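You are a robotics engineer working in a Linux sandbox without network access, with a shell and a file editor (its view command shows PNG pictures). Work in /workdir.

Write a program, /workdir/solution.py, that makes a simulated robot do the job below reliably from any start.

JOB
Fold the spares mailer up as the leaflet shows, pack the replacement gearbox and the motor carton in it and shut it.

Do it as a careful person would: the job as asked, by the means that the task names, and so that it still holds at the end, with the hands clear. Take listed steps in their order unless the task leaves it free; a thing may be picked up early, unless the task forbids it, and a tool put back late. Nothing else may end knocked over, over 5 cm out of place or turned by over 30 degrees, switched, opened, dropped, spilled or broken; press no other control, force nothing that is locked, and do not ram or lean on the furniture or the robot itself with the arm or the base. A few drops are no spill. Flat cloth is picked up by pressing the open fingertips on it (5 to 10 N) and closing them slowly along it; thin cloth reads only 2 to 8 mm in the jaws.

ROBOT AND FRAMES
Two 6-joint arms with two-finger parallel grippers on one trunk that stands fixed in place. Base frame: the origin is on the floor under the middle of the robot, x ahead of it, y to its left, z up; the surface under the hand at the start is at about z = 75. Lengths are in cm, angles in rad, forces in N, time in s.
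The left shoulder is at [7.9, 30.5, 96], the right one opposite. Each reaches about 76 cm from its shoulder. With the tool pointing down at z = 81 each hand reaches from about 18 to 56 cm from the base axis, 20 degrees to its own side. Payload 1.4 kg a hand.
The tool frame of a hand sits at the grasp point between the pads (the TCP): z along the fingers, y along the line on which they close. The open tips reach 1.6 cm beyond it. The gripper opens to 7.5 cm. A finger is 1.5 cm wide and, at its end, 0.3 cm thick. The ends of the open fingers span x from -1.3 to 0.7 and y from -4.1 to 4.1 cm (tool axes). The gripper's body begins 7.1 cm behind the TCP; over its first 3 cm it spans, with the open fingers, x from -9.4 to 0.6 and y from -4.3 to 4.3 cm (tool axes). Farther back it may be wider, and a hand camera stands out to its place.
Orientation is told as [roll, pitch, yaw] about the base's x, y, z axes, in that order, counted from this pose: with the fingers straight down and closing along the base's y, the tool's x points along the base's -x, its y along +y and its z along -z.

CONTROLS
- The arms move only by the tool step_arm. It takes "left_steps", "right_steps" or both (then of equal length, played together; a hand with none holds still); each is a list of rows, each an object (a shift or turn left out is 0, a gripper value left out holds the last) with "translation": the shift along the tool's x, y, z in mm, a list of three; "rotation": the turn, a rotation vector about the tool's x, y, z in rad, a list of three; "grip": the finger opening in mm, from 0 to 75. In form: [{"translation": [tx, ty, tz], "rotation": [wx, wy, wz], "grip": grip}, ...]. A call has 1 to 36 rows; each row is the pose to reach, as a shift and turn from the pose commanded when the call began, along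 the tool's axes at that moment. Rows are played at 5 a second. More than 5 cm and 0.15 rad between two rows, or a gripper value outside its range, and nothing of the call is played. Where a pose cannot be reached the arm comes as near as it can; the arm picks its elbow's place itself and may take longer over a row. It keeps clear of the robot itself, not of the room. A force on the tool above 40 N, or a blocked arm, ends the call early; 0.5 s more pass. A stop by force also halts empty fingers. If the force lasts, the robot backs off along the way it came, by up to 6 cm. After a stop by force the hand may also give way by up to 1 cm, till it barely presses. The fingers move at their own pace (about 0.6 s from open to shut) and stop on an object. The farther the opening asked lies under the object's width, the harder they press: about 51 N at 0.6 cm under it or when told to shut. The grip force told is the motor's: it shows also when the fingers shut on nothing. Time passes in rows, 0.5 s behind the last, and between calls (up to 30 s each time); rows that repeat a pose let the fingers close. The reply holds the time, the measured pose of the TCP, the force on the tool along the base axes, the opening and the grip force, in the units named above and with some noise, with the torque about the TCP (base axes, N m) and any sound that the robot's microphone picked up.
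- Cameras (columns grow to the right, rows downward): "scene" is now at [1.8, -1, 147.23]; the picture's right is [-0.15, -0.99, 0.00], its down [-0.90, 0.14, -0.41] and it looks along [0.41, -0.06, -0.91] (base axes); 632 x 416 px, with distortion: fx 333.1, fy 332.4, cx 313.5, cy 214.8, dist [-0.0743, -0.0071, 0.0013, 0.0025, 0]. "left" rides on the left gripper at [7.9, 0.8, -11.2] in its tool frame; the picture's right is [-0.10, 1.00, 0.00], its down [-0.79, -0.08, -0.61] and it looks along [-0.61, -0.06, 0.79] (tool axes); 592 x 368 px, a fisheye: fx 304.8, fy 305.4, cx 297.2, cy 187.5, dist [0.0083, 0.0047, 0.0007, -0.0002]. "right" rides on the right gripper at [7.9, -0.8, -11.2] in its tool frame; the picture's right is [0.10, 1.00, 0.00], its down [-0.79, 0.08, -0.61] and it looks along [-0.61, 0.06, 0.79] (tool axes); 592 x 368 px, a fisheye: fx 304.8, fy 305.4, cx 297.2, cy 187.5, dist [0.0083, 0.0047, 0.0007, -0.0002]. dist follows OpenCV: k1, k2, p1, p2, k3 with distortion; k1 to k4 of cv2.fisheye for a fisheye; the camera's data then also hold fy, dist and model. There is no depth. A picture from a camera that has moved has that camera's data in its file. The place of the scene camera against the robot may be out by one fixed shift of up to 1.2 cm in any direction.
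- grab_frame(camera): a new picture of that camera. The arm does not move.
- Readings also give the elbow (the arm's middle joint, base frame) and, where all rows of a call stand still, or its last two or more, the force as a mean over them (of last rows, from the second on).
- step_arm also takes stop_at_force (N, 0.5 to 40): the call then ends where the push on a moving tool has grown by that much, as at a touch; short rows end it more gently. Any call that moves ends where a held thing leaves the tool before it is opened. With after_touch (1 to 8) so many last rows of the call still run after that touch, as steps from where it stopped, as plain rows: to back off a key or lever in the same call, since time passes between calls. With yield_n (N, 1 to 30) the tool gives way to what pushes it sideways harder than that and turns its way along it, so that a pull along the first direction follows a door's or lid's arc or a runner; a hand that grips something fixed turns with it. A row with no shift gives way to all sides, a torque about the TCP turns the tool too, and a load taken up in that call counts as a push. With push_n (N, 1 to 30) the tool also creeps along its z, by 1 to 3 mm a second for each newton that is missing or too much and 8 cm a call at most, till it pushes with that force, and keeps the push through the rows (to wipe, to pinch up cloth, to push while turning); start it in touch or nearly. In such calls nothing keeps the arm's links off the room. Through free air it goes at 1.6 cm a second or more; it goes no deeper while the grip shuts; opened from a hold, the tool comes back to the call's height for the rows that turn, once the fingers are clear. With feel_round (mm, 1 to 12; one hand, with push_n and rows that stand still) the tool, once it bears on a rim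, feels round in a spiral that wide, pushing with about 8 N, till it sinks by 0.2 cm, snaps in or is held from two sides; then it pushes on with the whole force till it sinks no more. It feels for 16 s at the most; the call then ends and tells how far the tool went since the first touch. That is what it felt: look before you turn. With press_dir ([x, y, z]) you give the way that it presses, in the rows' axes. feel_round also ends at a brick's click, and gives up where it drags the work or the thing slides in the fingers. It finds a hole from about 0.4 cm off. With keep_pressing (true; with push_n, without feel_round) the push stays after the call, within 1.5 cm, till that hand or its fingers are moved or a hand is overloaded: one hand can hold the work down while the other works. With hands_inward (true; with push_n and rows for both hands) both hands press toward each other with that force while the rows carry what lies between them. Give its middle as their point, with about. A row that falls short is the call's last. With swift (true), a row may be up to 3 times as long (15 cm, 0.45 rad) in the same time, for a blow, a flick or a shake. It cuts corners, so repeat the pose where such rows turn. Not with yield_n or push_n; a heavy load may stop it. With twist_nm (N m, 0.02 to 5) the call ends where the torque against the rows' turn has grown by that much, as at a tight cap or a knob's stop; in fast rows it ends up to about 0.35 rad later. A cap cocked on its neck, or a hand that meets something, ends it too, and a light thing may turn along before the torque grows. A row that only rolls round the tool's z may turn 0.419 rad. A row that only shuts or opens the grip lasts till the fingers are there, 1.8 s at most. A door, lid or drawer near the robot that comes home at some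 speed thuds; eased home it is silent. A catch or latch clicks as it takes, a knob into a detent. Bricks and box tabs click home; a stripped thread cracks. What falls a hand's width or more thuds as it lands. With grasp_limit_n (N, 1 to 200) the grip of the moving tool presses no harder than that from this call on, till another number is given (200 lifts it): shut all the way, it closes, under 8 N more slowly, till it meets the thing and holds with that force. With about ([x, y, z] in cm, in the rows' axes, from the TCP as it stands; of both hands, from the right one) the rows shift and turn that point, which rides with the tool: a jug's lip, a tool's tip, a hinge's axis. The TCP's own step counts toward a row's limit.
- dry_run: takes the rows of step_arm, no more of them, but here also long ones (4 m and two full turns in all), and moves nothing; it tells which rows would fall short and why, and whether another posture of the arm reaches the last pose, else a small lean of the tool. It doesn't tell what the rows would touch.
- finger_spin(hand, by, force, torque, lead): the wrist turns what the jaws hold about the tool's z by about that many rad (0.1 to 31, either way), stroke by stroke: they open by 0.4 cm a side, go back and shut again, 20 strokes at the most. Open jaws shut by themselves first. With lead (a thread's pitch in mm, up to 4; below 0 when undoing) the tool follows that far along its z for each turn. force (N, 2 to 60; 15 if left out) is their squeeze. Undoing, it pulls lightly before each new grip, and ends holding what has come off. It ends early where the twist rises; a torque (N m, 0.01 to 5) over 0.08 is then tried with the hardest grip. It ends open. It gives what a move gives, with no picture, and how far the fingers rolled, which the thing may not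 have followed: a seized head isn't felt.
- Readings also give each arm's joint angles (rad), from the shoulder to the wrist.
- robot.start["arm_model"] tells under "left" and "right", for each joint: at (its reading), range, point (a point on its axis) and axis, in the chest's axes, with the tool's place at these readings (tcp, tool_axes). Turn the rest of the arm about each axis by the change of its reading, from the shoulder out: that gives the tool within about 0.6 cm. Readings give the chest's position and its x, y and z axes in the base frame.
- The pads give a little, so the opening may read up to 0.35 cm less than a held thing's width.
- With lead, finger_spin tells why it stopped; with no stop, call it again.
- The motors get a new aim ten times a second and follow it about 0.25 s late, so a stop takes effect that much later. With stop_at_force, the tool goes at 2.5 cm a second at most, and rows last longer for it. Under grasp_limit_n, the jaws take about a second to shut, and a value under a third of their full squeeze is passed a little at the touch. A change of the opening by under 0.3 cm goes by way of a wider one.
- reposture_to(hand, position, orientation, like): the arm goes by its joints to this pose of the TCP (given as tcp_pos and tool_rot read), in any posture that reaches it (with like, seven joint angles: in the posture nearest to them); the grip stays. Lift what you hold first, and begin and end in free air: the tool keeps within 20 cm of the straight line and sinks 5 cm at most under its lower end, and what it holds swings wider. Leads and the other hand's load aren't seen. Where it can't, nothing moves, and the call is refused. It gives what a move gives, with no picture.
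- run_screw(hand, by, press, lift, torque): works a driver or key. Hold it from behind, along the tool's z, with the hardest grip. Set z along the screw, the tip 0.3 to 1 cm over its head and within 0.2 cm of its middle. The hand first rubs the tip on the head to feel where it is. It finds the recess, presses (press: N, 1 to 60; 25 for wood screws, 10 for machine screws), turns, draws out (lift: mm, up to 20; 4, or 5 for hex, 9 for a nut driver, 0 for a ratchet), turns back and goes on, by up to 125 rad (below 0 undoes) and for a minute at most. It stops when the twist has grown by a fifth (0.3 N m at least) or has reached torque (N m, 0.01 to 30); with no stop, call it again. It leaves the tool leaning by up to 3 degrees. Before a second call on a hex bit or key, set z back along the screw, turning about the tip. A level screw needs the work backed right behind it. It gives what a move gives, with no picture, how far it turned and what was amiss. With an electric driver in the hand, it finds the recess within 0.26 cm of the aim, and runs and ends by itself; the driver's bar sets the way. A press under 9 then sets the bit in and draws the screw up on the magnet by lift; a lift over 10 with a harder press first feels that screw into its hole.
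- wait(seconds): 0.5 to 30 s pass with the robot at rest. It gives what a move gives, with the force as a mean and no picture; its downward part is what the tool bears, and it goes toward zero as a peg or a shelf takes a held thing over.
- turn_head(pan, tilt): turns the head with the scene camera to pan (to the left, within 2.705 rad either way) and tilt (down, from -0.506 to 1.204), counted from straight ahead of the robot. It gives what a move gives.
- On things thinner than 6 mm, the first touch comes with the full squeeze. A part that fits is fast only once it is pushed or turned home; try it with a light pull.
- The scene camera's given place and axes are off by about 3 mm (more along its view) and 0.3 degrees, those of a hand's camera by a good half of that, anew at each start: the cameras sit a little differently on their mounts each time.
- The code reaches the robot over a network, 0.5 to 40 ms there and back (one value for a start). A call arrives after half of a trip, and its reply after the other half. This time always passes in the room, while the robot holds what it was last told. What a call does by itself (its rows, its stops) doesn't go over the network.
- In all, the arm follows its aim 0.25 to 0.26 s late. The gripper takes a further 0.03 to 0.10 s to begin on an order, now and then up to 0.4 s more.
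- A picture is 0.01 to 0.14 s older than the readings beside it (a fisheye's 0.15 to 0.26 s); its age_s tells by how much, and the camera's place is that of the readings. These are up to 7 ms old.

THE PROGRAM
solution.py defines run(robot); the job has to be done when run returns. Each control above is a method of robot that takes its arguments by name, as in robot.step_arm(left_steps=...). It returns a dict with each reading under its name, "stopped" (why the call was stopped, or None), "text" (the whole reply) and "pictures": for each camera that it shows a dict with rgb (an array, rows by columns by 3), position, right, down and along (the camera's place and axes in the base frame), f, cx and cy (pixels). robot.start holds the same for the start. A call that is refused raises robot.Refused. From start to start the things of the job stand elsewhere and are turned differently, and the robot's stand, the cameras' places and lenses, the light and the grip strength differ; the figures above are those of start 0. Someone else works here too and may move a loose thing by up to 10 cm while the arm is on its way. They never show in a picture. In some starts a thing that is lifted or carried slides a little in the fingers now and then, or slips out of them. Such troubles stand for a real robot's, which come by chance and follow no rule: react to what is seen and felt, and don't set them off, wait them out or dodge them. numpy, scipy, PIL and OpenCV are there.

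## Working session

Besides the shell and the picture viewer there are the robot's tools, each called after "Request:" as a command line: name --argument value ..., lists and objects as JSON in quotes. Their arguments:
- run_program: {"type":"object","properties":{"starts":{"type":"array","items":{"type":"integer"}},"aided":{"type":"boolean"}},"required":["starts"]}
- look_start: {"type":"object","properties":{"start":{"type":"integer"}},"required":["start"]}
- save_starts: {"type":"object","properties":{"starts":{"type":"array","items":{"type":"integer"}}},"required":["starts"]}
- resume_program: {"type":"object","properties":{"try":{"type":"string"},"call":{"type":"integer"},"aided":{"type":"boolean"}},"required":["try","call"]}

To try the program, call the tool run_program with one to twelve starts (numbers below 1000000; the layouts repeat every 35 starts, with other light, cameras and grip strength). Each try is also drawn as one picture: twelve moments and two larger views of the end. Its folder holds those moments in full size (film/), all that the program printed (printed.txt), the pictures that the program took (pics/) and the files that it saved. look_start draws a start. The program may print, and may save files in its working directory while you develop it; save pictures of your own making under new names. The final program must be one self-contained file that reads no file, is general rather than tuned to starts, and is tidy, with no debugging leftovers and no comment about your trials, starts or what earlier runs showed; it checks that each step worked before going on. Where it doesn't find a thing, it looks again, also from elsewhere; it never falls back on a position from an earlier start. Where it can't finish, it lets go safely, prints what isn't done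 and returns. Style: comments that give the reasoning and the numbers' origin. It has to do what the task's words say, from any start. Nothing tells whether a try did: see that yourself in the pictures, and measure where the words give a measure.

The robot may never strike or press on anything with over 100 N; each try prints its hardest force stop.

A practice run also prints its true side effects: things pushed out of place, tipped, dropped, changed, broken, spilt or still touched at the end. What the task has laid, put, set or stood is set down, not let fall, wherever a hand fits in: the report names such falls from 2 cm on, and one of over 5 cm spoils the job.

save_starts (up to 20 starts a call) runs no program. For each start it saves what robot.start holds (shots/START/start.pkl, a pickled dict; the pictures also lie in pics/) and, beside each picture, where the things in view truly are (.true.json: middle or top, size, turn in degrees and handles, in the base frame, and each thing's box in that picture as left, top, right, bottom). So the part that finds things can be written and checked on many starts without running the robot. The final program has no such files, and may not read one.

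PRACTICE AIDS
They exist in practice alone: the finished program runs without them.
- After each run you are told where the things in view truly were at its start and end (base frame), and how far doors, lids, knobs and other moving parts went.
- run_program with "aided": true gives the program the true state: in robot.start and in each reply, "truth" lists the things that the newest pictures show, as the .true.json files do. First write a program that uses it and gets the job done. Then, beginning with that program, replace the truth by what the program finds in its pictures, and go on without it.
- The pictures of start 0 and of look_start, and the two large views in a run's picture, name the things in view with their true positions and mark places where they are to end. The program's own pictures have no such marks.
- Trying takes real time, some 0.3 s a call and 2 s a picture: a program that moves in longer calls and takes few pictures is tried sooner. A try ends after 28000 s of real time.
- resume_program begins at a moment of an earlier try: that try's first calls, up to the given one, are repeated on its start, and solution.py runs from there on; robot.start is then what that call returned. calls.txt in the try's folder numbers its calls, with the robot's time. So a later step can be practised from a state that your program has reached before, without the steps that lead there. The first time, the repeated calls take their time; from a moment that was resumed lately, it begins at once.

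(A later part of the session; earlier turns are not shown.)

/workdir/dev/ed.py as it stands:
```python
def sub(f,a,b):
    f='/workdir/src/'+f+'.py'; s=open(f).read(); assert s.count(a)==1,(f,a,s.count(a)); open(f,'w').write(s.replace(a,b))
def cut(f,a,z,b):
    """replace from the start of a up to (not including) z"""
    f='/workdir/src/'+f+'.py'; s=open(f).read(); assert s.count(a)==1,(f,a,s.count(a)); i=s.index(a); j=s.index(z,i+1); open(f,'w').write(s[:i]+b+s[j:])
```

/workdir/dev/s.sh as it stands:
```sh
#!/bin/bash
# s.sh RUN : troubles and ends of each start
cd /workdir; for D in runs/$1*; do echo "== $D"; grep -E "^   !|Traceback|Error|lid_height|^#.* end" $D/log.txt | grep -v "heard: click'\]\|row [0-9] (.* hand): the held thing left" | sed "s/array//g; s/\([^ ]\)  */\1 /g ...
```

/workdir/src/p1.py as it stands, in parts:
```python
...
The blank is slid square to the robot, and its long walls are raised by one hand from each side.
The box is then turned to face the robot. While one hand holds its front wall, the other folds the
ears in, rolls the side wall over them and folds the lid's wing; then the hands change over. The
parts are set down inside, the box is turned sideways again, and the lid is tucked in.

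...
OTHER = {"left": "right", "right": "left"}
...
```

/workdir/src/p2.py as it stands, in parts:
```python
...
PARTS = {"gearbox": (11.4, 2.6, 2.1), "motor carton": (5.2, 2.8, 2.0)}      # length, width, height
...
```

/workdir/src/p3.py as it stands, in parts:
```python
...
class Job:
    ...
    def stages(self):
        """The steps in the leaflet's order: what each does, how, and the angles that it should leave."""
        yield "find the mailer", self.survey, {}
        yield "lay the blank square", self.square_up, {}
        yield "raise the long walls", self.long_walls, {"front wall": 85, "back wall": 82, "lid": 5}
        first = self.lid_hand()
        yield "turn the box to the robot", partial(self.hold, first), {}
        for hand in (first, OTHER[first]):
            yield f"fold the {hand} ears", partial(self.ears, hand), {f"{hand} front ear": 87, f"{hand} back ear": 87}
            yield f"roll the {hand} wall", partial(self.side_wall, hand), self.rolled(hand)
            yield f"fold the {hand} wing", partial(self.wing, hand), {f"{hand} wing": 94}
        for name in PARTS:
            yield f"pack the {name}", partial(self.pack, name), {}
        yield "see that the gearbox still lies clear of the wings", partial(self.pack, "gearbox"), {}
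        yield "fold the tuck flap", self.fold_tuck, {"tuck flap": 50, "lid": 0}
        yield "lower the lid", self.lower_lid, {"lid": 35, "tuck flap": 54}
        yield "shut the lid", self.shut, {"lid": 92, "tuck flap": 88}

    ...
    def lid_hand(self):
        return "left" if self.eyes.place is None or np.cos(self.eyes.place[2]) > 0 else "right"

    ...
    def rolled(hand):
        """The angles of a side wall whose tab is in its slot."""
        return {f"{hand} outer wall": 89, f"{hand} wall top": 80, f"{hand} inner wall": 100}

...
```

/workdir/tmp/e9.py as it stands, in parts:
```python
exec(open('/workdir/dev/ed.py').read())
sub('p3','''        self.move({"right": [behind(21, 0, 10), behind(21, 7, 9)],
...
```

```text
truly, at the start (base frame, cm): spares mailer middle [35.3, -8.1, 75.1], turned 166.0 degrees; replacement gearbox middle [32.3, 19.0, 76.0], turned 24.0 degrees; spares mailer inside top [35.2, -8.5, 75.3], turned 166.0 degrees; motor carton middle [20.6, -37.5, 76.0], turned 146.0 degrees; spares mailer lid middle [31.6, -22.7, 75.1], turned to -0.0 degrees (shut 90.0, open 0.0); spares mailer tuck flap middle [29.8, -29.6, 75.1], turned to -0.0 degrees (shut 90.0, open 0.0); spares mailer right front ear middle [26.9, 1.7, 75.1], turned to -0.0 degrees (shut 90.0, open 0.0); spares mailer right lid wing middle [22.0, -20.2, 75.1], turned to 0.0 degrees (shut 90.0, open 0.0); spares mailer back wall middle [33.4, -15.5, 75.1], turned to -0.0 degrees (shut 90.0, open 0.0); spares mailer left lid wing middle [41.1, -25.1, 75.1], turned to 0.0 degrees (shut 90.0, open 0.0); spares mailer front wall middle [37.1, -0.8, 75.1], turned to 0.0 degrees (shut 90.0, open 0.0); spares mailer right outer wall middle [23.8, -5.2, 75.1], turned to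 -0.0 degrees (shut 90.0, open 0.0); spares mailer right wall top middle [20.7, -4.4, 75.1], turned to -0.0 degrees (shut 90.0, open 0.0); spares mailer right back ear middle [23.3, -12.7, 75.1], turned to 0.0 degrees (shut 90.0, open 0.0); spares mailer right inner wall middle [17.6, -3.6, 75.1], turned to -0.0 degrees (shut 90.0, open 0.0); spares mailer left back ear middle [43.6, -17.9, 75.1], turned to 0.0 degrees (shut 90.0, open 0.0)
truly, at the end (base frame, cm): spares mailer middle [41.6, 3.6, 75.1], turned 177.0 degrees; replacement gearbox middle [41.8, 0.5, 76.3], turned 179.0 degrees; spares mailer inside top [41.5, 3.2, 75.3], turned 177.0 degrees; spares mailer right wall top middle [33.1, 4.0, 81.1], turned to 78.0 degrees (shut 90.0, open 0.0); spares mailer front wall middle [41.8, 8.1, 78.1], turned to 91.3 degrees (shut 90.0, open 0.0); spares mailer tuck flap middle [41.8, 7.8, 78.0], turned to 85.7 degrees (shut 90.0, open 0.0); spares mailer right outer wall middle [32.7, 4.1, 78.1], turned to 89.6 degrees (shut 90.0, open 0.0); spares mailer right inner wall middle [33.4, 4.0, 78.3], turned to 101.2 degrees (shut 90.0, open 0.0); spares mailer right lid wing middle [34.0, 3.6, 78.7], turned to 95.4 degrees (shut 90.0, open 0.0); spares mailer lid middle [41.5, 3.3, 80.8], turned to 93.6 degrees (shut 90.0, open 0.0); spares mailer right back ear middle [32.9, 1.4, 78.0], turned to 89.4 degrees (shut 90.0, open 0.0); spares mailer back wall middle [41.3, -1.1, 78.1], turned to 89.3 degrees (shut 90.0, open 0.0)
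truly, parts that move: spares mailer lid turns from 90 (shut) to 0 (open) degrees: -0 at the start, -7.9 to 103.6 on the way, 93.6 at the end; spares mailer tuck flap turns from 90 (shut) to 0 (open) degrees: -0 at the start, -1.1 to 116.1 on the way, 85.7 at the end; spares mailer right front ear turns from 90 (shut) to 0 (open) degrees: -0 at the start, -18.1 to 151.4 on the way, 89.4 at the end; spares mailer right lid wing turns from 90 (shut) to 0 (open) degrees: 0 at the start, 0 to 160.1 on the way, 95.4 at the end; spares mailer back wall turns from 90 (shut) to 0 (open) degrees: -0 at the start, -0 to 142.2 on the way, 89.3 at the end; spares mailer left lid wing turns from 90 (shut) to 0 (open) degrees: 0 at the start, -1.5 to 167.1 on the way, 99.4 at the end; spares mailer front wall turns from 90 (shut) to 0 (open) degrees: 0 at the start, 0 to 144.2 on the way, 91.3 at the end; spares mailer right outer wall turns from 90 (shut) to 0 (open) degrees: -0 at the start, -0 to 90.4 on the way, 89.6 at the end
The mailer is folded, packed and shut.

start 49: the program ran to its end; ended at 615 s after 341 calls; force stops 0; side effects: none; picture: runs/056_start49/film.png
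truly, at the start (base frame, cm): spares mailer middle [47.4, 10.4, 75.1], turned 55.0 degrees; replacement gearbox middle [54.7, 32.2, 76.0], turned 27.0 degrees; spares mailer inside top [47.1, 10.6, 75.3], turned 55.0 degrees; motor carton middle [53.1, -19.2, 76.0], turned -107.0 degrees; spares mailer tuck flap middle [29.3, 23.0, 75.1], turned to -0.0 degrees (shut 90.0, open 0.0); spares mailer right lid wing middle [40.7, 27.0, 75.1], turned to 0.0 degrees (shut 90.0, open 0.0); packing box middle [-2.0, 68.0, 79.0], turned 3.0 degrees; packing box lid middle [-2.5, 77.0, 89.0], turned to 105.0 degrees (shut 0.0, open 120.0); spares mailer lid middle [35.1, 19.0, 75.1], turned to -0.0 degrees (shut 90.0, open 0.0); spares mailer right back ear middle [47.3, 23.3, 75.1], turned to 0.0 degrees (shut 90.0, open 0.0); clipboard middle [50.5, 76.0, 75.9], turned -84.0 degrees; spares mailer back wall middle [41.2, 14.8, 75.1], turned to -0.0 degrees (shut 90.0, open 0.0); spares mailer left lid wing middle [29.5, 10.9, 75.1], turned to 0.0 degrees (shut 90.0, open 0.0)
truly, at the end (base frame, cm): spares mailer middle [41.1, 1.8, 75.1], turned 175.0 degrees; replacement gearbox middle [41.4, -1.2, 76.3], turned -180.0 degrees; spares mailer inside top [41.0, 1.4, 75.3], turned 175.0 degrees; spares mailer right wall top middle [32.6, 2.4, 81.1], turned to 77.6 degrees (shut 90.0, open 0.0); spares mailer front wall middle [41.4, 6.3, 78.1], turned to 91.3 degrees (shut 90.0, open 0.0); spares mailer right inner wall middle [32.9, 2.4, 78.3], turned to 101.5 degrees (shut 90.0, open 0.0); spares mailer right outer wall middle [32.2, 2.5, 78.1], turned to 89.7 degrees (shut 90.0, open 0.0); spares mailer right lid wing middle [33.5, 2.0, 78.7], turned to 93.1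 degrees (shut 90.0, open 0.0); spares mailer back wall middle [40.7, -2.9, 78.1], turned to 89.3 degrees (shut 90.0, open 0.0); spares mailer lid middle [41.0, 1.5, 80.8], turned to 93.6 degrees (shut 90.0, open 0.0); spares mailer right back ear middle [32.4, -0.2, 78.0], turned to 89.4 degrees (shut 90.0, open 0.0)
truly, parts that move: spares mailer tuck flap turns from 90 (shut) to 0 (open) degrees: -0 at the start, -1.3 to 123.7 on the way, 85.7 at the end; spares mailer right lid wing turns from 90 (shut) to 0 (open) degrees: 0 at the start, 0 to 164.2 on the way, 93.1 at the end; packing box lid turns from 0 (shut) to 120 (open) degrees: 105 at the start, 105 to 105 on the way, 105 at the end; spares mailer lid turns from 90 (shut) to 0 (open) degrees: -0 at the start, -10.4 to 103.6 on the way, 93.6 at the end; spares mailer right back ear turns from 90 (shut) to 0 (open) degrees: 0 at the start, -14.7 to 135.8 on the way, 89.4 at the end; spares mailer back wall turns from 90 (shut) to 0 (open) degrees: -0 at the start, -0.1 to 143.2 on the way, 89.3 at the end; spares mailer left lid wing turns from 90 (shut) to 0 (open) degrees: 0 at the start, 0 to 163.3 on the way, 96.5 at the end; spares mailer right outer wall turns from 90 (shut) to 0 (open) degrees: -0 at the start, -0 to 90.4 on the way, 89.7 at the end
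The mailer is folded, packed and shut.

start 50: the program ran to its end; ended at 619 s after 346 calls; force stops 0; side effects: none; picture: runs/056_start50/film.png
truly, at the start (base frame, cm): spares mailer middle [48.0, -2.7, 75.1], turned 146.0 degrees; replacement gearbox middle [40.0, 35.8, 76.0], turned 109.0 degrees; spares mailer inside top [47.8, -3.0, 75.3], turned 146.0 degrees; motor carton middle [38.9, -39.8, 76.0], turned -100.0 degrees; spares mailer right inner wall middle [32.9, 7.5, 75.1], turned to -0.0 degrees (shut 90.0, open 0.0); spares mailer right wall top middle [35.5, 5.8, 75.1], turned to -0.0 degrees (shut 90.0, open 0.0); spares mailer right lid wing middle [31.5, -9.6, 75.1], turned to 0.0 degrees (shut 90.0, open 0.0); spares mailer right outer wall middle [38.2, 3.9, 75.1], turned to -0.0 degrees (shut 90.0, open 0.0); spares mailer tuck flap middle [35.6, -21.0, 75.1], turned to -0.0 degrees (shut 90.0, open 0.0); spares mailer right back ear middle [35.1, -3.0, 75.1], turned to 0.0 degrees (shut 90.0, open 0.0); spares mailer lid middle [39.6, -15.2, 75.1], turned to -0.0 degrees (shut 90.0, open 0.0); spares mailer right front ear middle [43.5, 9.4, 75.1], turned to -0.0 degrees (shut 90.0, open 0.0); spares mailer back wall middle [43.7, -9.0, 75.1], turned to -0.0 degrees (shut 90.0, open 0.0); spares mailer left lid wing middle [47.7, -20.6, 75.1], turned to 0.0 degrees (shut 90.0, open 0.0); spares mailer left back ear middle [52.5, -14.8, 75.1], turned to 0.0 degrees (shut 90.0, open 0.0); spares mailer front wall middle [52.2, 3.6, 75.1], turned to 0.0 degrees (shut 90.0, open 0.0)
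truly, at the end (base frame, cm): spares mailer middle [40.8, 2.6, 75.1], turned -176.0 degrees; replacement gearbox middle [41.2, -0.5, 76.3], turned 4.0 degrees; spares mailer inside top [40.9, 2.2, 75.3], turned -176.0 degrees; spares mailer front wall middle [40.5, 7.3, 78.1], turned to 89.2 degrees (shut 90.0, open 0.0); spares mailer tuck flap middle [40.5, 7.0, 78.0], turned to 87.8 degrees (shut 90.0, open 0.0); spares mailer right wall top middle [32.3, 2.0, 81.1], turned to 80.3 degrees (shut 90.0, open 0.0); spares mailer lid middle [40.9, 2.6, 80.8], turned to 91.7 degrees (shut 90.0, open 0.0); spares mailer right lid wing middle [33.4, 1.9, 78.7], turned to 95.5 degrees (shut 90.0, open 0.0); spares mailer right inner wall middle [32.7, 2.0, 78.3], turned to 98.9 degrees (shut 90.0, open 0.0); spares mailer right outer wall middle [32.0, 2.0, 78.1], turned to 89.6 degrees (shut 90.0, open 0.0); spares mailer right back ear middle [32.5, -0.6, 77.9], turned to 89.4 degrees (shut 90.0, open 0.0); spares mailer left front ear middle [49.2, 5.9, 78.0], turned to 89.4 degrees (shut 90.0, open 0.0); spares mailer back wall middle [41.2, -2.0, 78.1], turned to 91.2 degrees (shut 90.0, open 0.0); spares mailer left wall top middle [49.3, 3.2, 81.1], turned to 79.3 degrees (shut 90.0, open 0.0)
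truly, parts that move: spares mailer right inner wall turns from 90 (shut) to 0 (open) degrees: -0 at the start, -0 to 108.3 on the way, 98.9 at the end; spares mailer right wall top turns from 90 (shut) to 0 (open) degrees: -0 at the start, -0 to 95.2 on the way, 80.3 at the end; spares mailer right lid wing turns from 90 (shut) to 0 (open) degrees: 0 at the start, 0 to 161.3 on the way, 95.5 at the end; spares mailer right outer wall turns from 90 (shut) to 0 (open) degrees: -0 at the start, -0 to 90.4 on the way, 89.6 at the end; spares mailer tuck flap turns from 90 (shut) to 0 (open) degrees: -0 at the start, -1.2 to 126.7 on the way, 87.8 at the end; spares mailer right back ear turns from 90 (shut) to 0 (open) degrees: 0 at the start, -14.8 to 149.5 on the way, 89.4 at the end; spares mailer lid turns from 90 (shut) to 0 (open) degrees: -0 at the start, -11.3 to 92.5 on the way, 91.7 at the end; spares mailer right front ear turns from 90 (shut) to 0 (open) degrees: -0 at the start, -23 to 151.7 on the way, 89.4 at the end
The mailer is folded, packed and shut.

start 51: the program ran to its end; ended at 601 s after 335 calls; force stops 0; side effects: none; picture: runs/056_start51/film.png
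truly, at the start (base frame, cm): spares mailer middle [46.4, 1.2, 75.1], turned -162.0 degrees; replacement gearbox middle [48.2, 24.6, 76.0], turned -179.0 degrees; spares mailer inside top [46.5, 0.8, 75.3], turned -162.0 degrees; motor carton middle [32.5, -15.9, 76.0], turned -170.0 degrees; spares mailer right inner wall middle [29.0, -4.6, 75.1], turned to -0.0 degrees (shut 90.0, open 0.0); spares mailer right back ear middle [38.8, -9.2, 75.1], turned to 0.0 degrees (shut 90.0, open 0.0); spares mailer right wall top middle [32.0, -3.6, 75.1], turned to -0.0 degrees (shut 90.0, open 0.0); spares mailer right outer wall middle [35.2, -2.5, 75.1], turned to -0.0 degrees (shut 90.0, open 0.0); spares mailer right lid wing middle [41.8, -16.1, 75.1], turned to 0.0 degrees (shut 90.0, open 0.0); spares mailer right front ear middle [34.0, 4.9, 75.1], turned to -0.0 degrees (shut 90.0, open 0.0); spares mailer back wall middle [48.8, -6.0, 75.1], turned to -0.0 degrees (shut 90.0, open 0.0); spares mailer lid middle [51.1, -13.1, 75.1], turned to -0.0 degrees (shut 90.0, open 0.0); spares mailer tuck flap middle [53.4, -19.8, 75.1], turned to -0.0 degrees (shut 90.0, open 0.0); spares mailer front wall middle [44.0, 8.4, 75.1], turned to 0.0 degrees (shut 90.0, open 0.0); spares mailer left back ear middle [58.7, -2.5, 75.1], turned to 0.0 degrees (shut 90.0, open 0.0); spares mailer left lid wing middle [60.4, -9.9, 75.1], turned to 0.0 degrees (shut 90.0, open 0.0)
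truly, at the end (base frame, cm): spares mailer middle [41.0, 2.0, 75.1], turned 179.0 degrees; replacement gearbox middle [41.4, -1.2, 76.3], turned 0.0 degrees; spares mailer inside top [41.0, 1.6, 75.3], turned 179.0 degrees; motor carton middle [40.9, 3.1, 76.3], turned -179.0 degrees; spares mailer right wall top middle [32.4, 2.0, 81.1], turned to 78.6 degrees (shut 90.0, open 0.0); spares mailer front wall middle [41.0, 6.5, 78.1], turned to 91.3 degrees (shut 90.0, open 0.0); spares mailer tuck flap middle [41.0, 6.2, 78.0], turned to 85.8 degrees (shut 90.0, open 0.0); spares mailer right inner wall middle [32.8, 2.0, 78.3], turned to 100.5 degrees (shut 90.0, open 0.0); spares mailer right outer wall middle [32.1, 2.0, 78.1], turned to 89.6 degrees (shut 90.0, open 0.0); spares mailer right lid wing middle [33.4, 1.6, 78.7], turned to 94.9 degrees (shut 90.0, open 0.0); spares mailer lid middle [41.0, 1.7, 80.8], turned to 93.6 degrees (shut 90.0, open 0.0); spares mailer back wall middle [40.9, -2.7, 78.1], turned to 89.3 degrees (shut 90.0, open 0.0); spares mailer right back ear middle [32.4, -0.6, 78.0], turned to 89.4 degrees (shut 90.0, open 0.0)
truly, parts that move: spares mailer right inner wall turns from 90 (shut) to 0 (open) degrees: -0 at the start, -0 to 111 on the way, 100.5 at the end; spares mailer right back ear turns from 90 (shut) to 0 (open) degrees: 0 at the start, -10.5 to 146.3 on the way, 89.4 at the end; spares mailer right wall top turns from 90 (shut) to 0 (open) degrees: -0 at the start, -0 to 92.5 on the way, 78.6 at the end; spares mailer right outer wall turns from 90 (shut) to 0 (open) degrees: -0 at the start, -0 to 90.5 on the way, 89.6 at the end; spares mailer right lid wing turns from 90 (shut) to 0 (open) degrees: 0 at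 the start, 0 to 159.8 on the way, 94.9 at the end; spares mailer right front ear turns from 90 (shut) to 0 (open) degrees: -0 at the start, -16.9 to 149.7 on the way, 89.3 at the end; spares mailer back wall turns from 90 (shut) to 0 (open) degrees: -0 at the start, -0 to 141.2 on the way, 89.3 at the end; spares mailer lid turns from 90 (shut) to 0 (open) degrees: -0 at the start, -5.7 to 103.5 on the way, 93.6 at the end
The mailer is folded, packed and shut.

start 52: the program ran to its end; ended at 591 s after 333 calls; force stops 0; side effects: none; picture: runs/056_start52/film.png
truly, at the start (base frame, cm): spares mailer middle [39.4, -12.2, 75.1], turned -147.0 degrees; replacement gearbox middle [31.6, 19.3, 76.0], turned -82.0 degrees; spares mailer inside top [39.6, -12.5, 75.3], turned -147.0 degrees; motor carton middle [34.1, -44.3, 76.0], turned 36.0 degrees; spares mailer right back ear middle [34.7, -24.2, 75.1], turned to 0.0 degrees (shut 90.0, open 0.0); spares mailer right wall top middle [26.8, -20.5, 75.1], turned to -0.0 degrees (shut 90.0, open 0.0); spares mailer right outer wall middle [29.5, -18.7, 75.1], turned to -0.0 degrees (shut 90.0, open 0.0); spares mailer right inner wall middle [24.1, -22.3, 75.1], turned to -0.0 degrees (shut 90.0, open 0.0); spares mailer front wall middle [35.2, -5.9, 75.1], turned to 0.0 degrees (shut 90.0, open 0.0); spares mailer right lid wing middle [39.5, -30.1, 75.1], turned to 0.0 degrees (shut 90.0, open 0.0); spares mailer right front ear middle [26.5, -11.8, 75.1], turned to -0.0 degrees (shut 90.0, open 0.0); spares mailer back wall middle [43.6, -18.6, 75.1], turned to -0.0 degrees (shut 90.0, open 0.0); spares mailer left front ear middle [44.1, -0.2, 75.1], turned to -0.0 degrees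 (shut 90.0, open 0.0); spares mailer lid middle [47.7, -24.8, 75.1], turned to -0.0 degrees (shut 90.0, open 0.0); spares mailer tuck flap middle [51.6, -30.7, 75.1], turned to -0.0 degrees (shut 90.0, open 0.0); spares mailer left outer wall middle [49.3, -5.7, 75.1], turned to -0.0 degrees (shut 90.0, open 0.0)
truly, at the end (base frame, cm): spares mailer middle [40.7, 2.7, 75.1], turned -174.0 degrees; replacement gearbox middle [41.8, -0.3, 76.3], turned -172.0 degrees; spares mailer inside top [40.8, 2.3, 75.3], turned -174.0 degrees; spares mailer front wall middle [40.2, 7.3, 78.1], turned to 91.1 degrees (shut 90.0, open 0.0); spares mailer tuck flap middle [40.3, 7.0, 78.0], turned to 85.9 degrees (shut 90.0, open 0.0); spares mailer right wall top middle [32.2, 1.9, 81.1], turned to 79.8 degrees (shut 90.0, open 0.0); spares mailer lid middle [40.7, 2.5, 80.8], turned to 93.5 degrees (shut 90.0, open 0.0); spares mailer right inner wall middle [32.6, 1.9, 78.3], turned to 99.4 degrees (shut 90.0, open 0.0); spares mailer right lid wing middle [33.3, 1.6, 78.7], turned to 95.9 degrees (shut 90.0, open 0.0); spares mailer right outer wall middle [31.9, 1.8, 78.1], turned to 89.6 degrees (shut 90.0, open 0.0); spares mailer left front ear middle [48.9, 6.2, 77.9], turned to 89.4 degrees (shut 90.0, open 0.0); spares mailer left wall top middle [49.2, 3.6, 81.1], turned to 79.1 degrees (shut 90.0, open 0.0); spares mailer right back ear middle [32.5, -0.8, 78.0], turned to 89.4 degrees (shut 90.0, open 0.0); clipboard middle [40.5, 66.0, 75.9], turned -84.0 degrees; spares mailer left lid wing middle [48.2, 3.1, 78.7], turned to 96.3 degrees (shut 90.0, open 0.0); spares mailer left inner wall middle [48.8, 3.6, 78.3], turned to 100.1 degrees (shut 90.0, open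 0.0)
truly, parts that move: spares mailer right back ear turns from 90 (shut) to 0 (open) degrees: 0 at the start, -14.6 to 149.2 on the way, 89.4 at the end; spares mailer right wall top turns from 90 (shut) to 0 (open) degrees: -0 at the start, -0 to 95.9 on the way, 79.8 at the end; spares mailer right outer wall turns from 90 (shut) to 0 (open) degrees: -0 at the start, -0 to 90.5 on the way, 89.6 at the end; spares mailer right inner wall turns from 90 (shut) to 0 (open) degrees: -0 at the start, -0 to 111.2 on the way, 99.4 at the end; spares mailer front wall turns from 90 (shut) to 0 (open) degrees: 0 at the start, 0 to 146 on the way, 91.1 at the end; spares mailer right lid wing turns from 90 (shut) to 0 (open) degrees: 0 at the start, 0 to 161.8 on the way, 95.9 at the end; spares mailer right front ear turns from 90 (shut) to 0 (open) degrees: -0 at the start, -22 to 150 on the way, 89.3 at the end; spares mailer back wall turns from 90 (shut) to 0 (open) degrees: -0 at the start, -0 to 143.2 on the way, 89.4 at the end
The mailer is folded, packed and shut.

start 54: the program ran to its end; ended at 615 s after 341 calls; force stops 0; side effects: none; picture: runs/056_start54/film.png
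truly, at the start (base frame, cm): spares mailer middle [46.6, -19.8, 75.1], turned 24.0 degrees; replacement gearbox middle [41.3, 16.0, 76.0], turned -11.0 degrees; spares mailer inside top [46.5, -19.4, 75.3], turned 24.0 degrees; motor carton middle [48.6, -37.1, 76.0], turned -33.0 degrees; spares mailer left lid wing middle [31.5, -10.1, 75.1], turned to 0.0 degrees (shut 90.0, open 0.0); spares mailer tuck flap middle [37.5, 0.4, 75.1], turned to -0.0 degrees (shut 90.0, open 0.0); spares mailer lid middle [40.4, -6.0, 75.1], turned to -0.0 degrees (shut 90.0, open 0.0); spares mailer left back ear middle [34.0, -17.3, 75.1], turned to 0.0 degrees (shut 90.0, open 0.0); spares mailer back wall middle [43.5, -12.8, 75.1], turned to -0.0 degrees (shut 90.0, open 0.0); spares mailer right lid wing middle [49.4, -2.0, 75.1], turned to 0.0 degrees (shut 90.0, open 0.0); spares mailer left outer wall middle [35.9, -24.6, 75.1], turned to -0.0 degrees (shut 90.0, open 0.0); spares mailer left wall top middle [32.9, -26.0, 75.1], turned to -0.0 degrees (shut 90.0, open 0.0); spares mailer left inner wall middle [30.0, -27.3, 75.1], turned to -0.0 degrees (shut 90.0, open 0.0); spares mailer right back ear middle [53.1, -8.7, 75.1], turned to 0.0 degrees (shut 90.0, open 0.0); spares mailer left front ear middle [40.1, -30.9, 75.1], turned to -0.0 degrees (shut 90.0, open 0.0); spares mailer right outer wall middle [57.4, -14.9, 75.1], turned to -0.0 degrees (shut 90.0, open 0.0)
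truly, at the end (base frame, cm): spares mailer middle [41.2, 0.7, 75.1], turned -179.0 degrees; replacement gearbox middle [41.7, -2.4, 76.3], turned -176.0 degrees; spares mailer inside top [41.2, 0.3, 75.3], turned -179.0 degrees; spares mailer front wall middle [41.1, 5.3, 78.1], turned to 91.2 degrees (shut 90.0, open 0.0); spares mailer tuck flap middle [41.1, 5.0, 78.0], turned to 85.8 degrees (shut 90.0, open 0.0); spares mailer right wall top middle [32.6, 0.5, 81.1], turned to 78.7 degrees (shut 90.0, open 0.0); spares mailer right inner wall middle [33.0, 0.5, 78.3], turned to 100.4 degrees (shut 90.0, open 0.0); spares mailer right outer wall middle [32.3, 0.5, 78.1], turned to 89.6 degrees (shut 90.0, open 0.0); spares mailer right lid wing middle [33.7, 0.1, 78.7], turned to 96.5 degrees (shut 90.0, open 0.0); spares mailer lid middle [41.2, 0.5, 80.8], turned to 93.6 degrees (shut 90.0, open 0.0); spares mailer right back ear middle [32.7, -2.2, 78.0], turned to 89.4 degrees (shut 90.0, open 0.0); spares mailer back wall middle [41.3, -4.0, 78.1], turned to 89.4 degrees (shut 90.0, open 0.0)
truly, parts that move: spares mailer left lid wing turns from 90 (shut) to 0 (open) degrees: 0 at the start, 0 to 161.8 on the way, 95.8 at the end; spares mailer tuck flap turns from 90 (shut) to 0 (open) degrees: -0 at the start, -0.5 to 121.2 on the way, 85.8 at the end; spares mailer lid turns from 90 (shut) to 0 (open) degrees: -0 at the start, -8 to 100.1 on the way, 93.6 at the end; spares mailer left back ear turns from 90 (shut) to 0 (open) degrees: 0 at the start, -12.3 to 137 on the way, 89.4 at the end; spares mailer back wall turns from 90 (shut) to 0 (open) degrees: -0 at the start, -0.1 to 142.1 on the way, 89.4 at the end; spares mailer right lid wing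 turns from 90 (shut) to 0 (open) degrees: 0 at the start, -1 to 163.6 on the way, 96.5 at the end; spares mailer left outer wall turns from 90 (shut) to 0 (open) degrees: -0 at the start, -0 to 90.5 on the way, 89.6 at the end; spares mailer left wall top turns from 90 (shut) to 0 (open) degrees: -0 at the start, -0 to 91.1 on the way, 79.3 at the end
The mailer is folded, packed and shut.

start 55: the program ran to its end; ended at 593 s after 326 calls; force stops 0; side effects: none; picture: runs/056_start55/film.png
truly, at the start (base frame, cm): spares mailer middle [45.4, -6.0, 75.1], turned -132.0 degrees; replacement gearbox middle [48.3, 34.1, 76.0], turned 163.0 degrees; spares mailer inside top [45.7, -6.3, 75.3], turned -132.0 degrees; motor carton middle [47.4, -35.4, 76.0], turned -173.0 degrees; spares mailer front wall middle [39.8, -0.9, 75.1], turned to 0.0 degrees (shut 90.0, open 0.0); spares mailer left front ear middle [47.0, 6.7, 75.1], turned to -0.0 degrees (shut 90.0, open 0.0); spares mailer right front ear middle [32.8, -8.8, 75.1], turned to -0.0 degrees (shut 90.0, open 0.0); spares mailer left outer wall middle [53.3, 2.7, 75.1], turned to -0.0 degrees (shut 90.0, open 0.0); spares mailer left wall top middle [55.5, 5.1, 75.1], turned to -0.0 degrees (shut 90.0, open 0.0); spares mailer right outer wall middle [37.4, -14.8, 75.1], turned to -0.0 degrees (shut 90.0, open 0.0); spares mailer left inner wall middle [57.7, 7.5, 75.1], turned to -0.0 degrees (shut 90.0, open 0.0); spares mailer right wall top middle [35.2, -17.2, 75.1], turned to -0.0 degrees (shut 90.0, open 0.0); spares mailer back wall middle [51.0, -11.2, 75.1], turned to -0.0 degrees (shut 90.0, open 0.0); spares mailer left back ear middle [58.0, -3.3, 75.1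], turned to 0.0 degrees (shut 90.0, open 0.0); spares mailer right inner wall middle [33.0, -19.5, 75.1], turned to -0.0 degrees (shut 90.0, open 0.0); spares mailer right back ear middle [43.8, -18.8, 75.1], turned to 0.0 degrees (shut 90.0, open 0.0)
truly, at the end (base frame, cm): spares mailer middle [41.4, 0.9, 75.1], turned -173.0 degrees; replacement gearbox middle [41.9, -2.2, 76.3], turned 6.0 degrees; motor carton middle [40.9, 2.1, 76.3], turned -173.0 degrees; spares mailer front wall middle [40.8, 5.5, 78.1], turned to 89.2 degrees (shut 90.0, open 0.0); spares mailer right front ear middle [32.6, 2.5, 78.0], turned to 89.4 degrees (shut 90.0, open 0.0); spares mailer tuck flap middle [40.9, 5.2, 78.0], turned to 87.9 degrees (shut 90.0, open 0.0); spares mailer right wall top middle [32.9, -0.1, 81.1], turned to 82.0 degrees (shut 90.0, open 0.0); spares mailer right back ear middle [33.2, -2.7, 77.9], turned to 89.4 degrees (shut 90.0, open 0.0); spares mailer right lid wing middle [34.0, -0.2, 78.7], turned to 96.5 degrees (shut 90.0, open 0.0); spares mailer right inner wall middle [33.3, -0.1, 78.3], turned to 97.2 degrees (shut 90.0, open 0.0); spares mailer lid middle [41.4, 0.8, 80.8], turned to 91.7 degrees (shut 90.0, open 0.0); spares mailer right outer wall middle [32.6, -0.2, 78.1], turned to 89.6 degrees (shut 90.0, open 0.0); spares mailer back wall middle [41.9, -3.7, 78.1], turned to 91.3 degrees (shut 90.0, open 0.0)
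truly, parts that move: spares mailer front wall turns from 90 (shut) to 0 (open) degrees: 0 at the start, 0 to 144.7 on the way, 89.2 at the end; spares mailer left front ear turns from 90 (shut) to 0 (open) degrees: -0 at the start, -18.3 to 151.8 on the way, 89.4 at the end; spares mailer right front ear turns from 90 (shut) to 0 (open) degrees: -0 at the start, -18.3 to 144.7 on the way, 89.4 at the end; spares mailer left outer wall turns from 90 (shut) to 0 (open) degrees: -0 at the start, -0 to 90.5 on the way, 89.6 at the end; spares mailer left wall top turns from 90 (shut) to 0 (open) degrees: -0 at the start, -0 to 92.6 on the way, 81.4 at the end; spares mailer right outer wall turns from 90 (shut) to 0 (open) degrees: -0 at the start, -0 to 90.4 on the way, 89.6 at the end; spares mailer left inner wall turns from 90 (shut) to 0 (open) degrees: -0 at the start, -0 to 107.1 on the way, 97.8 at the end; spares mailer right wall top turns from 90 (shut) to 0 (open) degrees: -0 at the start, -0 to 94.3 on the way, 82 at the end
The mailer is folded, packed and shut.

start 57: the program ran to its end; ended at 609 s after 324 calls; force stops 0; side effects: none; picture: runs/056_start57/film.png
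truly, at the start (base frame, cm): spares mailer middle [50.5, 13.9, 75.1], turned 140.0 degrees; replacement gearbox middle [41.8, 47.2, 76.0], turned -78.0 degrees; spares mailer inside top [50.3, 13.6, 75.3], turned 140.0 degrees; motor carton middle [44.6, -25.8, 76.0], turned 116.0 degrees; spares mailer right inner wall middle [36.5, 25.6, 75.1], turned to -0.0 degrees (shut 90.0, open 0.0); spares mailer right wall top middle [38.9, 23.5, 75.1], turned to -0.0 degrees (shut 90.0, open 0.0); packing box middle [-2.0, 78.0, 79.0], turned 3.0 degrees; spares mailer tuck flap middle [36.4, -3.1, 75.1], turned to -0.0 degrees (shut 90.0, open 0.0); spares mailer right outer wall middle [41.5, 21.4, 75.1], turned to -0.0 degrees (shut 90.0, open 0.0); spares mailer right front ear middle [47.2, 26.3, 75.1], turned to -0.0 degrees (shut 90.0, open 0.0)
truly, at the end (base frame, cm): spares mailer middle [41.6, 2.2, 75.1], turned -175.0 degrees; replacement gearbox middle [42.6, -0.9, 76.3], turned 5.0 degrees; spares mailer inside top [41.7, 1.8, 75.3], turned -175.0 degrees; spares mailer front wall middle [41.2, 6.8, 78.1], turned to 91.3 degrees (shut 90.0, open 0.0); spares mailer right wall top middle [33.2, 1.4, 81.1], turned to 78.4 degrees (shut 90.0, open 0.0); spares mailer lid middle [41.7, 2.0, 80.8], turned to 93.6 degrees (shut 90.0, open 0.0); spares mailer right outer wall middle [32.8, 1.4, 78.1], turned to 89.6 degrees (shut 90.0, open 0.0); spares mailer right lid wing middle [34.1, 1.1, 78.7], turned to 93.2 degrees (shut 90.0, open 0.0); spares mailer right back ear middle [33.4, -1.2, 78.0], turned to 89.4 degrees (shut 90.0, open 0.0); spares mailer left wall top middle [50.1, 3.0, 81.1], turned to 77.7 degrees (shut 90.0, open 0.0); spares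 mailer back wall middle [42.1, -2.4, 78.1], turned to 89.3 degrees (shut 90.0, open 0.0)
truly, parts that move: spares mailer right inner wall turns from 90 (shut) to 0 (open) degrees: -0 at the start, -0 to 110.9 on the way, 100.8 at the end; spares mailer right wall top turns from 90 (shut) to 0 (open) degrees: -0 at the start, -0 to 95 on the way, 78.4 at the end; spares mailer tuck flap turns from 90 (shut) to 0 (open) degrees: -0 at the start, -1.3 to 122.6 on the way, 85.7 at the end; spares mailer right outer wall turns from 90 (shut) to 0 (open) degrees: -0 at the start, -0 to 90.4 on the way, 89.6 at the end; spares mailer right front ear turns from 90 (shut) to 0 (open) degrees: -0 at the start, -17.3 to 147.6 on the way, 89.3 at the end; spares mailer right back ear turns from 90 (shut) to 0 (open) degrees: 0 at the start, -16.1 to 155.4 on the way, 89.4 at the end; spares mailer right lid wing turns from 90 (shut) to 0 (open) degrees: 0 at the start, 0 to 157.2 on the way, 93.2 at the end; spares mailer front wall turns from 90 (shut) to 0 (open) degrees: 0 at the start, 0 to 144.3 on the way, 91.3 at the end
The mailer is folded, packed and shut.

start 59: the program ran to its end; ended at 618 s after 342 calls; force stops 0; side effects: none; picture: runs/056_start59/film.png
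truly, at the start (base frame, cm): spares mailer middle [37.6, -1.3, 75.1], turned -107.0 degrees; replacement gearbox middle [55.8, 15.9, 76.0], turned 77.0 degrees; spares mailer inside top [38.0, -1.4, 75.3], turned -107.0 degrees; motor carton middle [53.0, -25.1, 76.0], turned 6.0 degrees; spares mailer right inner wall middle [32.2, -18.7, 75.1], turned to -0.0 degrees (shut 90.0, open 0.0); spares mailer left inner wall middle [43.0, 16.2, 75.1], turned to -0.0 degrees (shut 90.0, open 0.0); clipboard middle [45.5, 71.0, 75.9], turned -84.0 degrees; spares mailer right wall top middle [33.2, -15.7, 75.1], turned to -0.0 degrees (shut 90.0, open 0.0); spares mailer left front ear middle [33.6, 11.0, 75.1], turned to -0.0 degrees (shut 90.0, open 0.0); spares mailer left wall top middle [42.1, 13.1, 75.1], turned to -0.0 degrees (shut 90.0, open 0.0); spares mailer right outer wall middle [34.1, -12.6, 75.1], turned to -0.0 degrees (shut 90.0, open 0.0); packing box middle [-7.0, 63.0, 79.0], turned 3.0 degrees; spares mailer left outer wall middle [41.1, 10.0, 75.1], turned to -0.0 degrees (shut 90.0, open 0.0); spares mailer right back ear middle [41.6, -13.5, 75.1], turned to 0.0 degrees (shut 90.0, open 0.0); spares mailer right front ear middle [27.4, -9.1, 75.1], turned to -0.0 degrees (shut 90.0, open 0.0)
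truly, at the end (base frame, cm): spares mailer middle [41.1, 0.4, 75.1], turned 179.0 degrees; replacement gearbox middle [41.5, -2.8, 76.3], turned -1.0 degrees; spares mailer inside top [41.1, 0.0, 75.3], turned 179.0 degrees; spares mailer right back ear middle [32.6, -2.1, 78.0], turned to 89.4 degrees (shut 90.0, open 0.0); spares mailer right wall top middle [32.6, 0.6, 81.1], turned to 78.6 degrees (shut 90.0, open 0.0); spares mailer front wall middle [41.2, 5.0, 78.1], turned to 91.3 degrees (shut 90.0, open 0.0); spares mailer back wall middle [41.0, -4.3, 78.1], turned to 89.3 degrees (shut 90.0, open 0.0); spares mailer right lid wing middle [33.5, 0.2, 78.7], turned to 93.2 degrees (shut 90.0, open 0.0); spares mailer right outer wall middle [32.3, 0.6, 78.1], turned to 89.6 degrees (shut 90.0, open 0.0); spares mailer lid middle [41.1, 0.2, 80.8], turned to 93.6 degrees (shut 90.0, open 0.0)
truly, parts that move: spares mailer right inner wall turns from 90 (shut) to 0 (open) degrees: -0 at the start, -0 to 110.2 on the way, 100.6 at the end; spares mailer left inner wall turns from 90 (shut) to 0 (open) degrees: -0 at the start, -0 to 106.8 on the way, 101.2 at the end; spares mailer right wall top turns from 90 (shut) to 0 (open) degrees: -0 at the start, -0 to 97 on the way, 78.6 at the end; spares mailer left front ear turns from 90 (shut) to 0 (open) degrees: -0 at the start, -20.3 to 147.2 on the way, 89.3 at the end; spares mailer left wall top turns from 90 (shut) to 0 (open) degrees: -0 at the start, -0 to 84.8 on the way, 77.9 at the end; spares mailer right outer wall turns from 90 (shut) to 0 (open) degrees: -0 at the start, -0 to 90.5 on the way, 89.6 at the end; spares mailer left outer wall turns from 90 (shut) to 0 (open) degrees: -0 at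 the start, -0 to 90.4 on the way, 89.6 at the end; spares mailer right back ear turns from 90 (shut) to 0 (open) degrees: 0 at the start, -14.2 to 152.9 on the way, 89.4 at the end
The mailer is folded, packed and shut.
```

```bash
cd /workdir; dev/s.sh 056 150 | grep -v "^#"; for d in runs/056_*; do grep "offset" $d/log.txt | tail -2 | tr '\n' ' '; echo; done; ls runs/056_start35/film
```

```text
== runs/056_start35
   ! view not learnt left
   lid_height 5.7
== runs/056_start37
   lid_height 5.6
== runs/056_start39
   lid_height 5.8
== runs/056_start48
   ! view not learnt left
   lid_height 5.8
== runs/056_start49
   lid_height 5.7
== runs/056_start50
   lid_height 5.8
== runs/056_start51
   lid_height 5.8
== runs/056_start52
   lid_height 5.8
== runs/056_start54
   lid_height 5.9
== runs/056_start55
   lid_height 5.9
== runs/056_start57
   ! view not learnt right
   lid_height 5.8
== runs/056_start59
   lid_height 5.8
   offset motor carton pic 57 -0.2,1.2 box(-0.4,1.2,1.3)    offset gearbox pic 58 0.2,-2.6 box(0.4,-3.0,1.3) 
   offset motor carton pic 60 -0.1,1.2 box(-0.2,1.2,1.3)    offset gearbox pic 61 0.4,-2.4 box(0.5,-3.0,1.3) 
   offset motor carton pic 53 0.1,1.3 box(-0.0,1.2,1.3)    offset gearbox pic 54 0.4,-2.4 box(0.3,-3.1,1.3) 
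   offset motor carton pic 60 0.5,1.1 box(0.3,1.1,1.3)    offset gearbox pic 61 0.4,-2.8 box(0.3,-3.2,1.3) 
   offset motor carton pic 61 0.4,1.1 box(0.3,1.0,1.3)    offset gearbox pic 62 0.4,-2.6 box(0.4,-3.1,1.3) 
   offset motor carton pic 61 -0.2,0.9 box(-0.1,1.0,1.3)    offset gearbox pic 62 0.1,-2.9 box(0.2,-3.2,1.3) 
   offset motor carton pic 60 0.1,1.0 box(-0.0,1.1,1.3)    offset gearbox pic 61 0.4,-2.7 box(0.4,-3.1,1.3) 
   offset motor carton pic 55 -0.4,1.1 box(-0.2,1.1,1.3)    offset gearbox pic 56 0.6,-2.6 box(0.6,-3.2,1.3) 
   offset motor carton pic 60 -0.1,0.9 box(0.1,0.9,1.3)    offset gearbox pic 61 0.4,-2.8 box(0.5,-3.2,1.3) 
   offset motor carton pic 57 -0.2,1.1 box(-0.3,1.2,1.3)    offset gearbox pic 58 0.1,-2.9 box(0.2,-3.2,1.3) 
   offset motor carton pic 57 -0.1,1.1 box(-0.3,1.2,1.3)    offset gearbox pic 58 0.4,-2.6 box(0.4,-3.2,1.3) 
   offset motor carton pic 61 -0.4,1.1 box(-0.3,1.0,1.3)    offset gearbox pic 62 0.6,-2.5 box(0.5,-3.3,1.3) 
00_0s.png
01_16s.png
02_75s.png
03_115s.png
04_200s.png
05_309s.png
06_386s.png
07_433s.png
08_482s.png
09_518s.png
10_583s.png
11_597s.png
```

View /workdir/runs/056_start35/film.png

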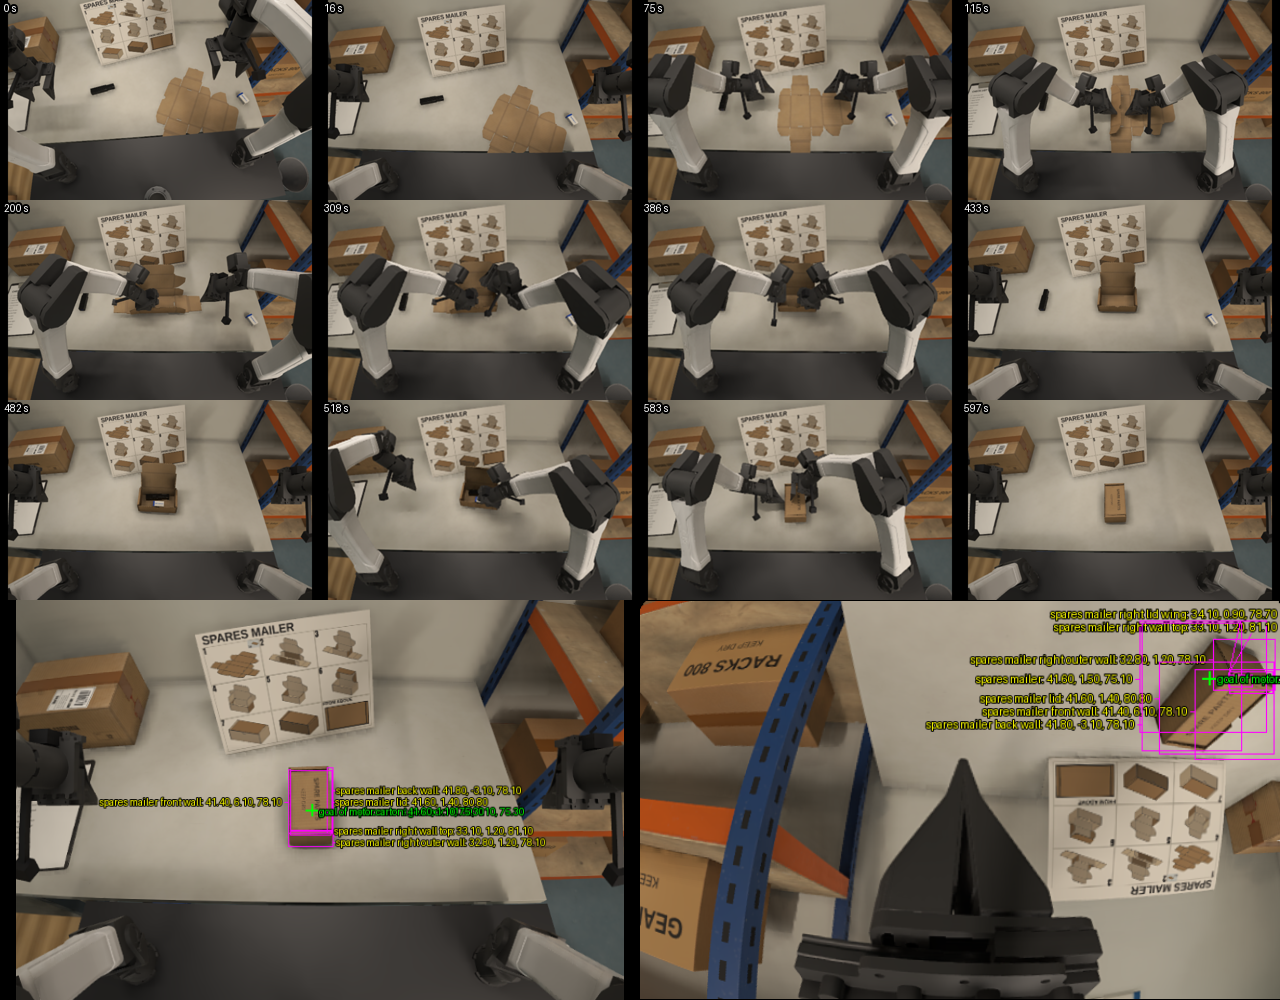

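```bash
cd /workdir && python3 -c "
import cv2,glob
im=cv2.imread('runs/056_start48/film/01_'+glob.glob('runs/056_start48/film/01_*')[0].split('01_')[-1]); print(im.shape)
im=cv2.imread(glob.glob('runs/056_start48/film/11_*')[0]); cv2.imwrite('tmp/m.png',cv2.resize(im[:230,130:500],None,fx=3,fy=3,interpolation=cv2.INTER_CUBIC))"
```

```text
(400, 640, 3)
```

View /workdir/tmp/m.png

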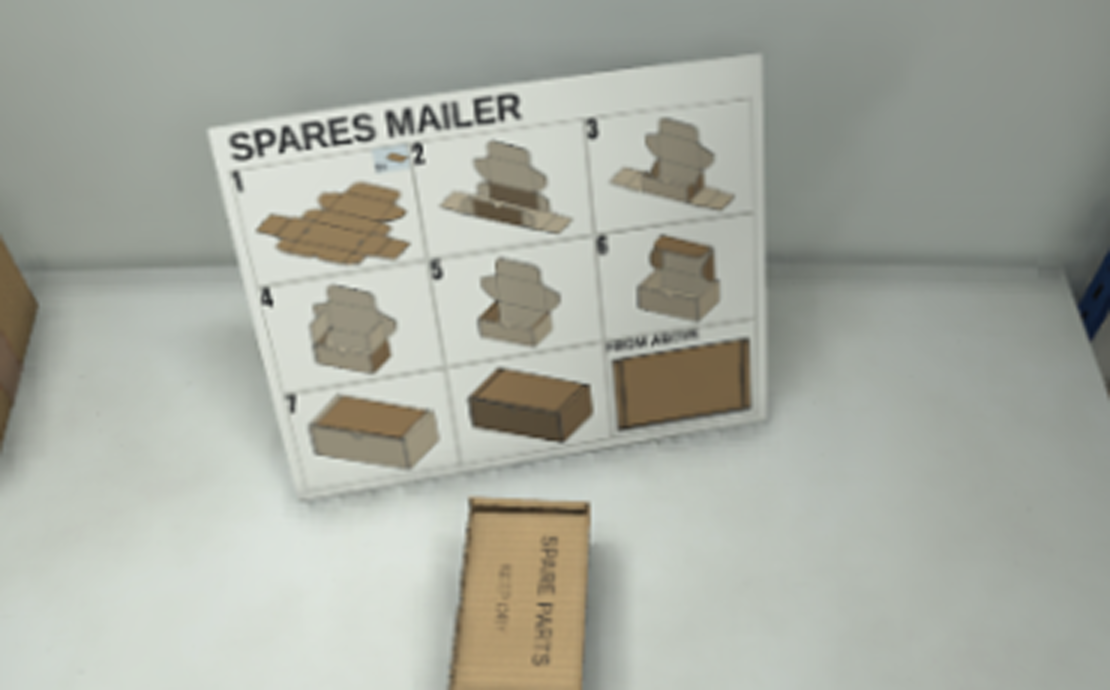

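```bash
cd /workdir && mkdir -p keep && cat src/p1.py src/p2.py src/p3.py > keep/v056.py && cat > tmp/e10.py <<'EOF'
exec(open('/workdir/dev/ed.py').read())
cut('p3','''        first = self.lid_hand()
''','''        for name in PARTS:
            yield f"pack''','''        hands = self.lid_hand(), OTHER[self.lid_hand()]
        yield "turn the box to the robot", partial(self.hold, hands[0]), {}
        for hand in hands:
            yield f"fold the {hand} ears", partial(self.ears, hand), {f"{hand} front ear": 87, f"{hand} back ear": 87}
        for hand in reversed(hands):    # which saves a change of hands
            yield f"roll the {hand} wall", partial(self.side_wall, hand), self.rolled(hand)
        for hand in hands:
            yield f"fold the {hand} wing", partial(self.wing, hand), {f"{hand} wing": 94}
''')
sub('p1','''The box is then turned to face the robot. While one hand holds its front wall, the other folds the
ears in, rolls the side wall over them and folds the lid's wing; then the hands change over. The
parts are set down inside, the box is turned sideways again, and the lid is tucked in.''','''The box is then turned to face the robot. The hands take turns to hold its front wall and to work
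on their own end: they fold the ears in, roll the side walls over them and fold the lid's wings.
The parts are set down inside, the box is turned sideways again, and the lid is tucked in.''')
EOF
python3 tmp/e10.py; dev/mk3.sh
```

```text
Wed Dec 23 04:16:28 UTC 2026
```

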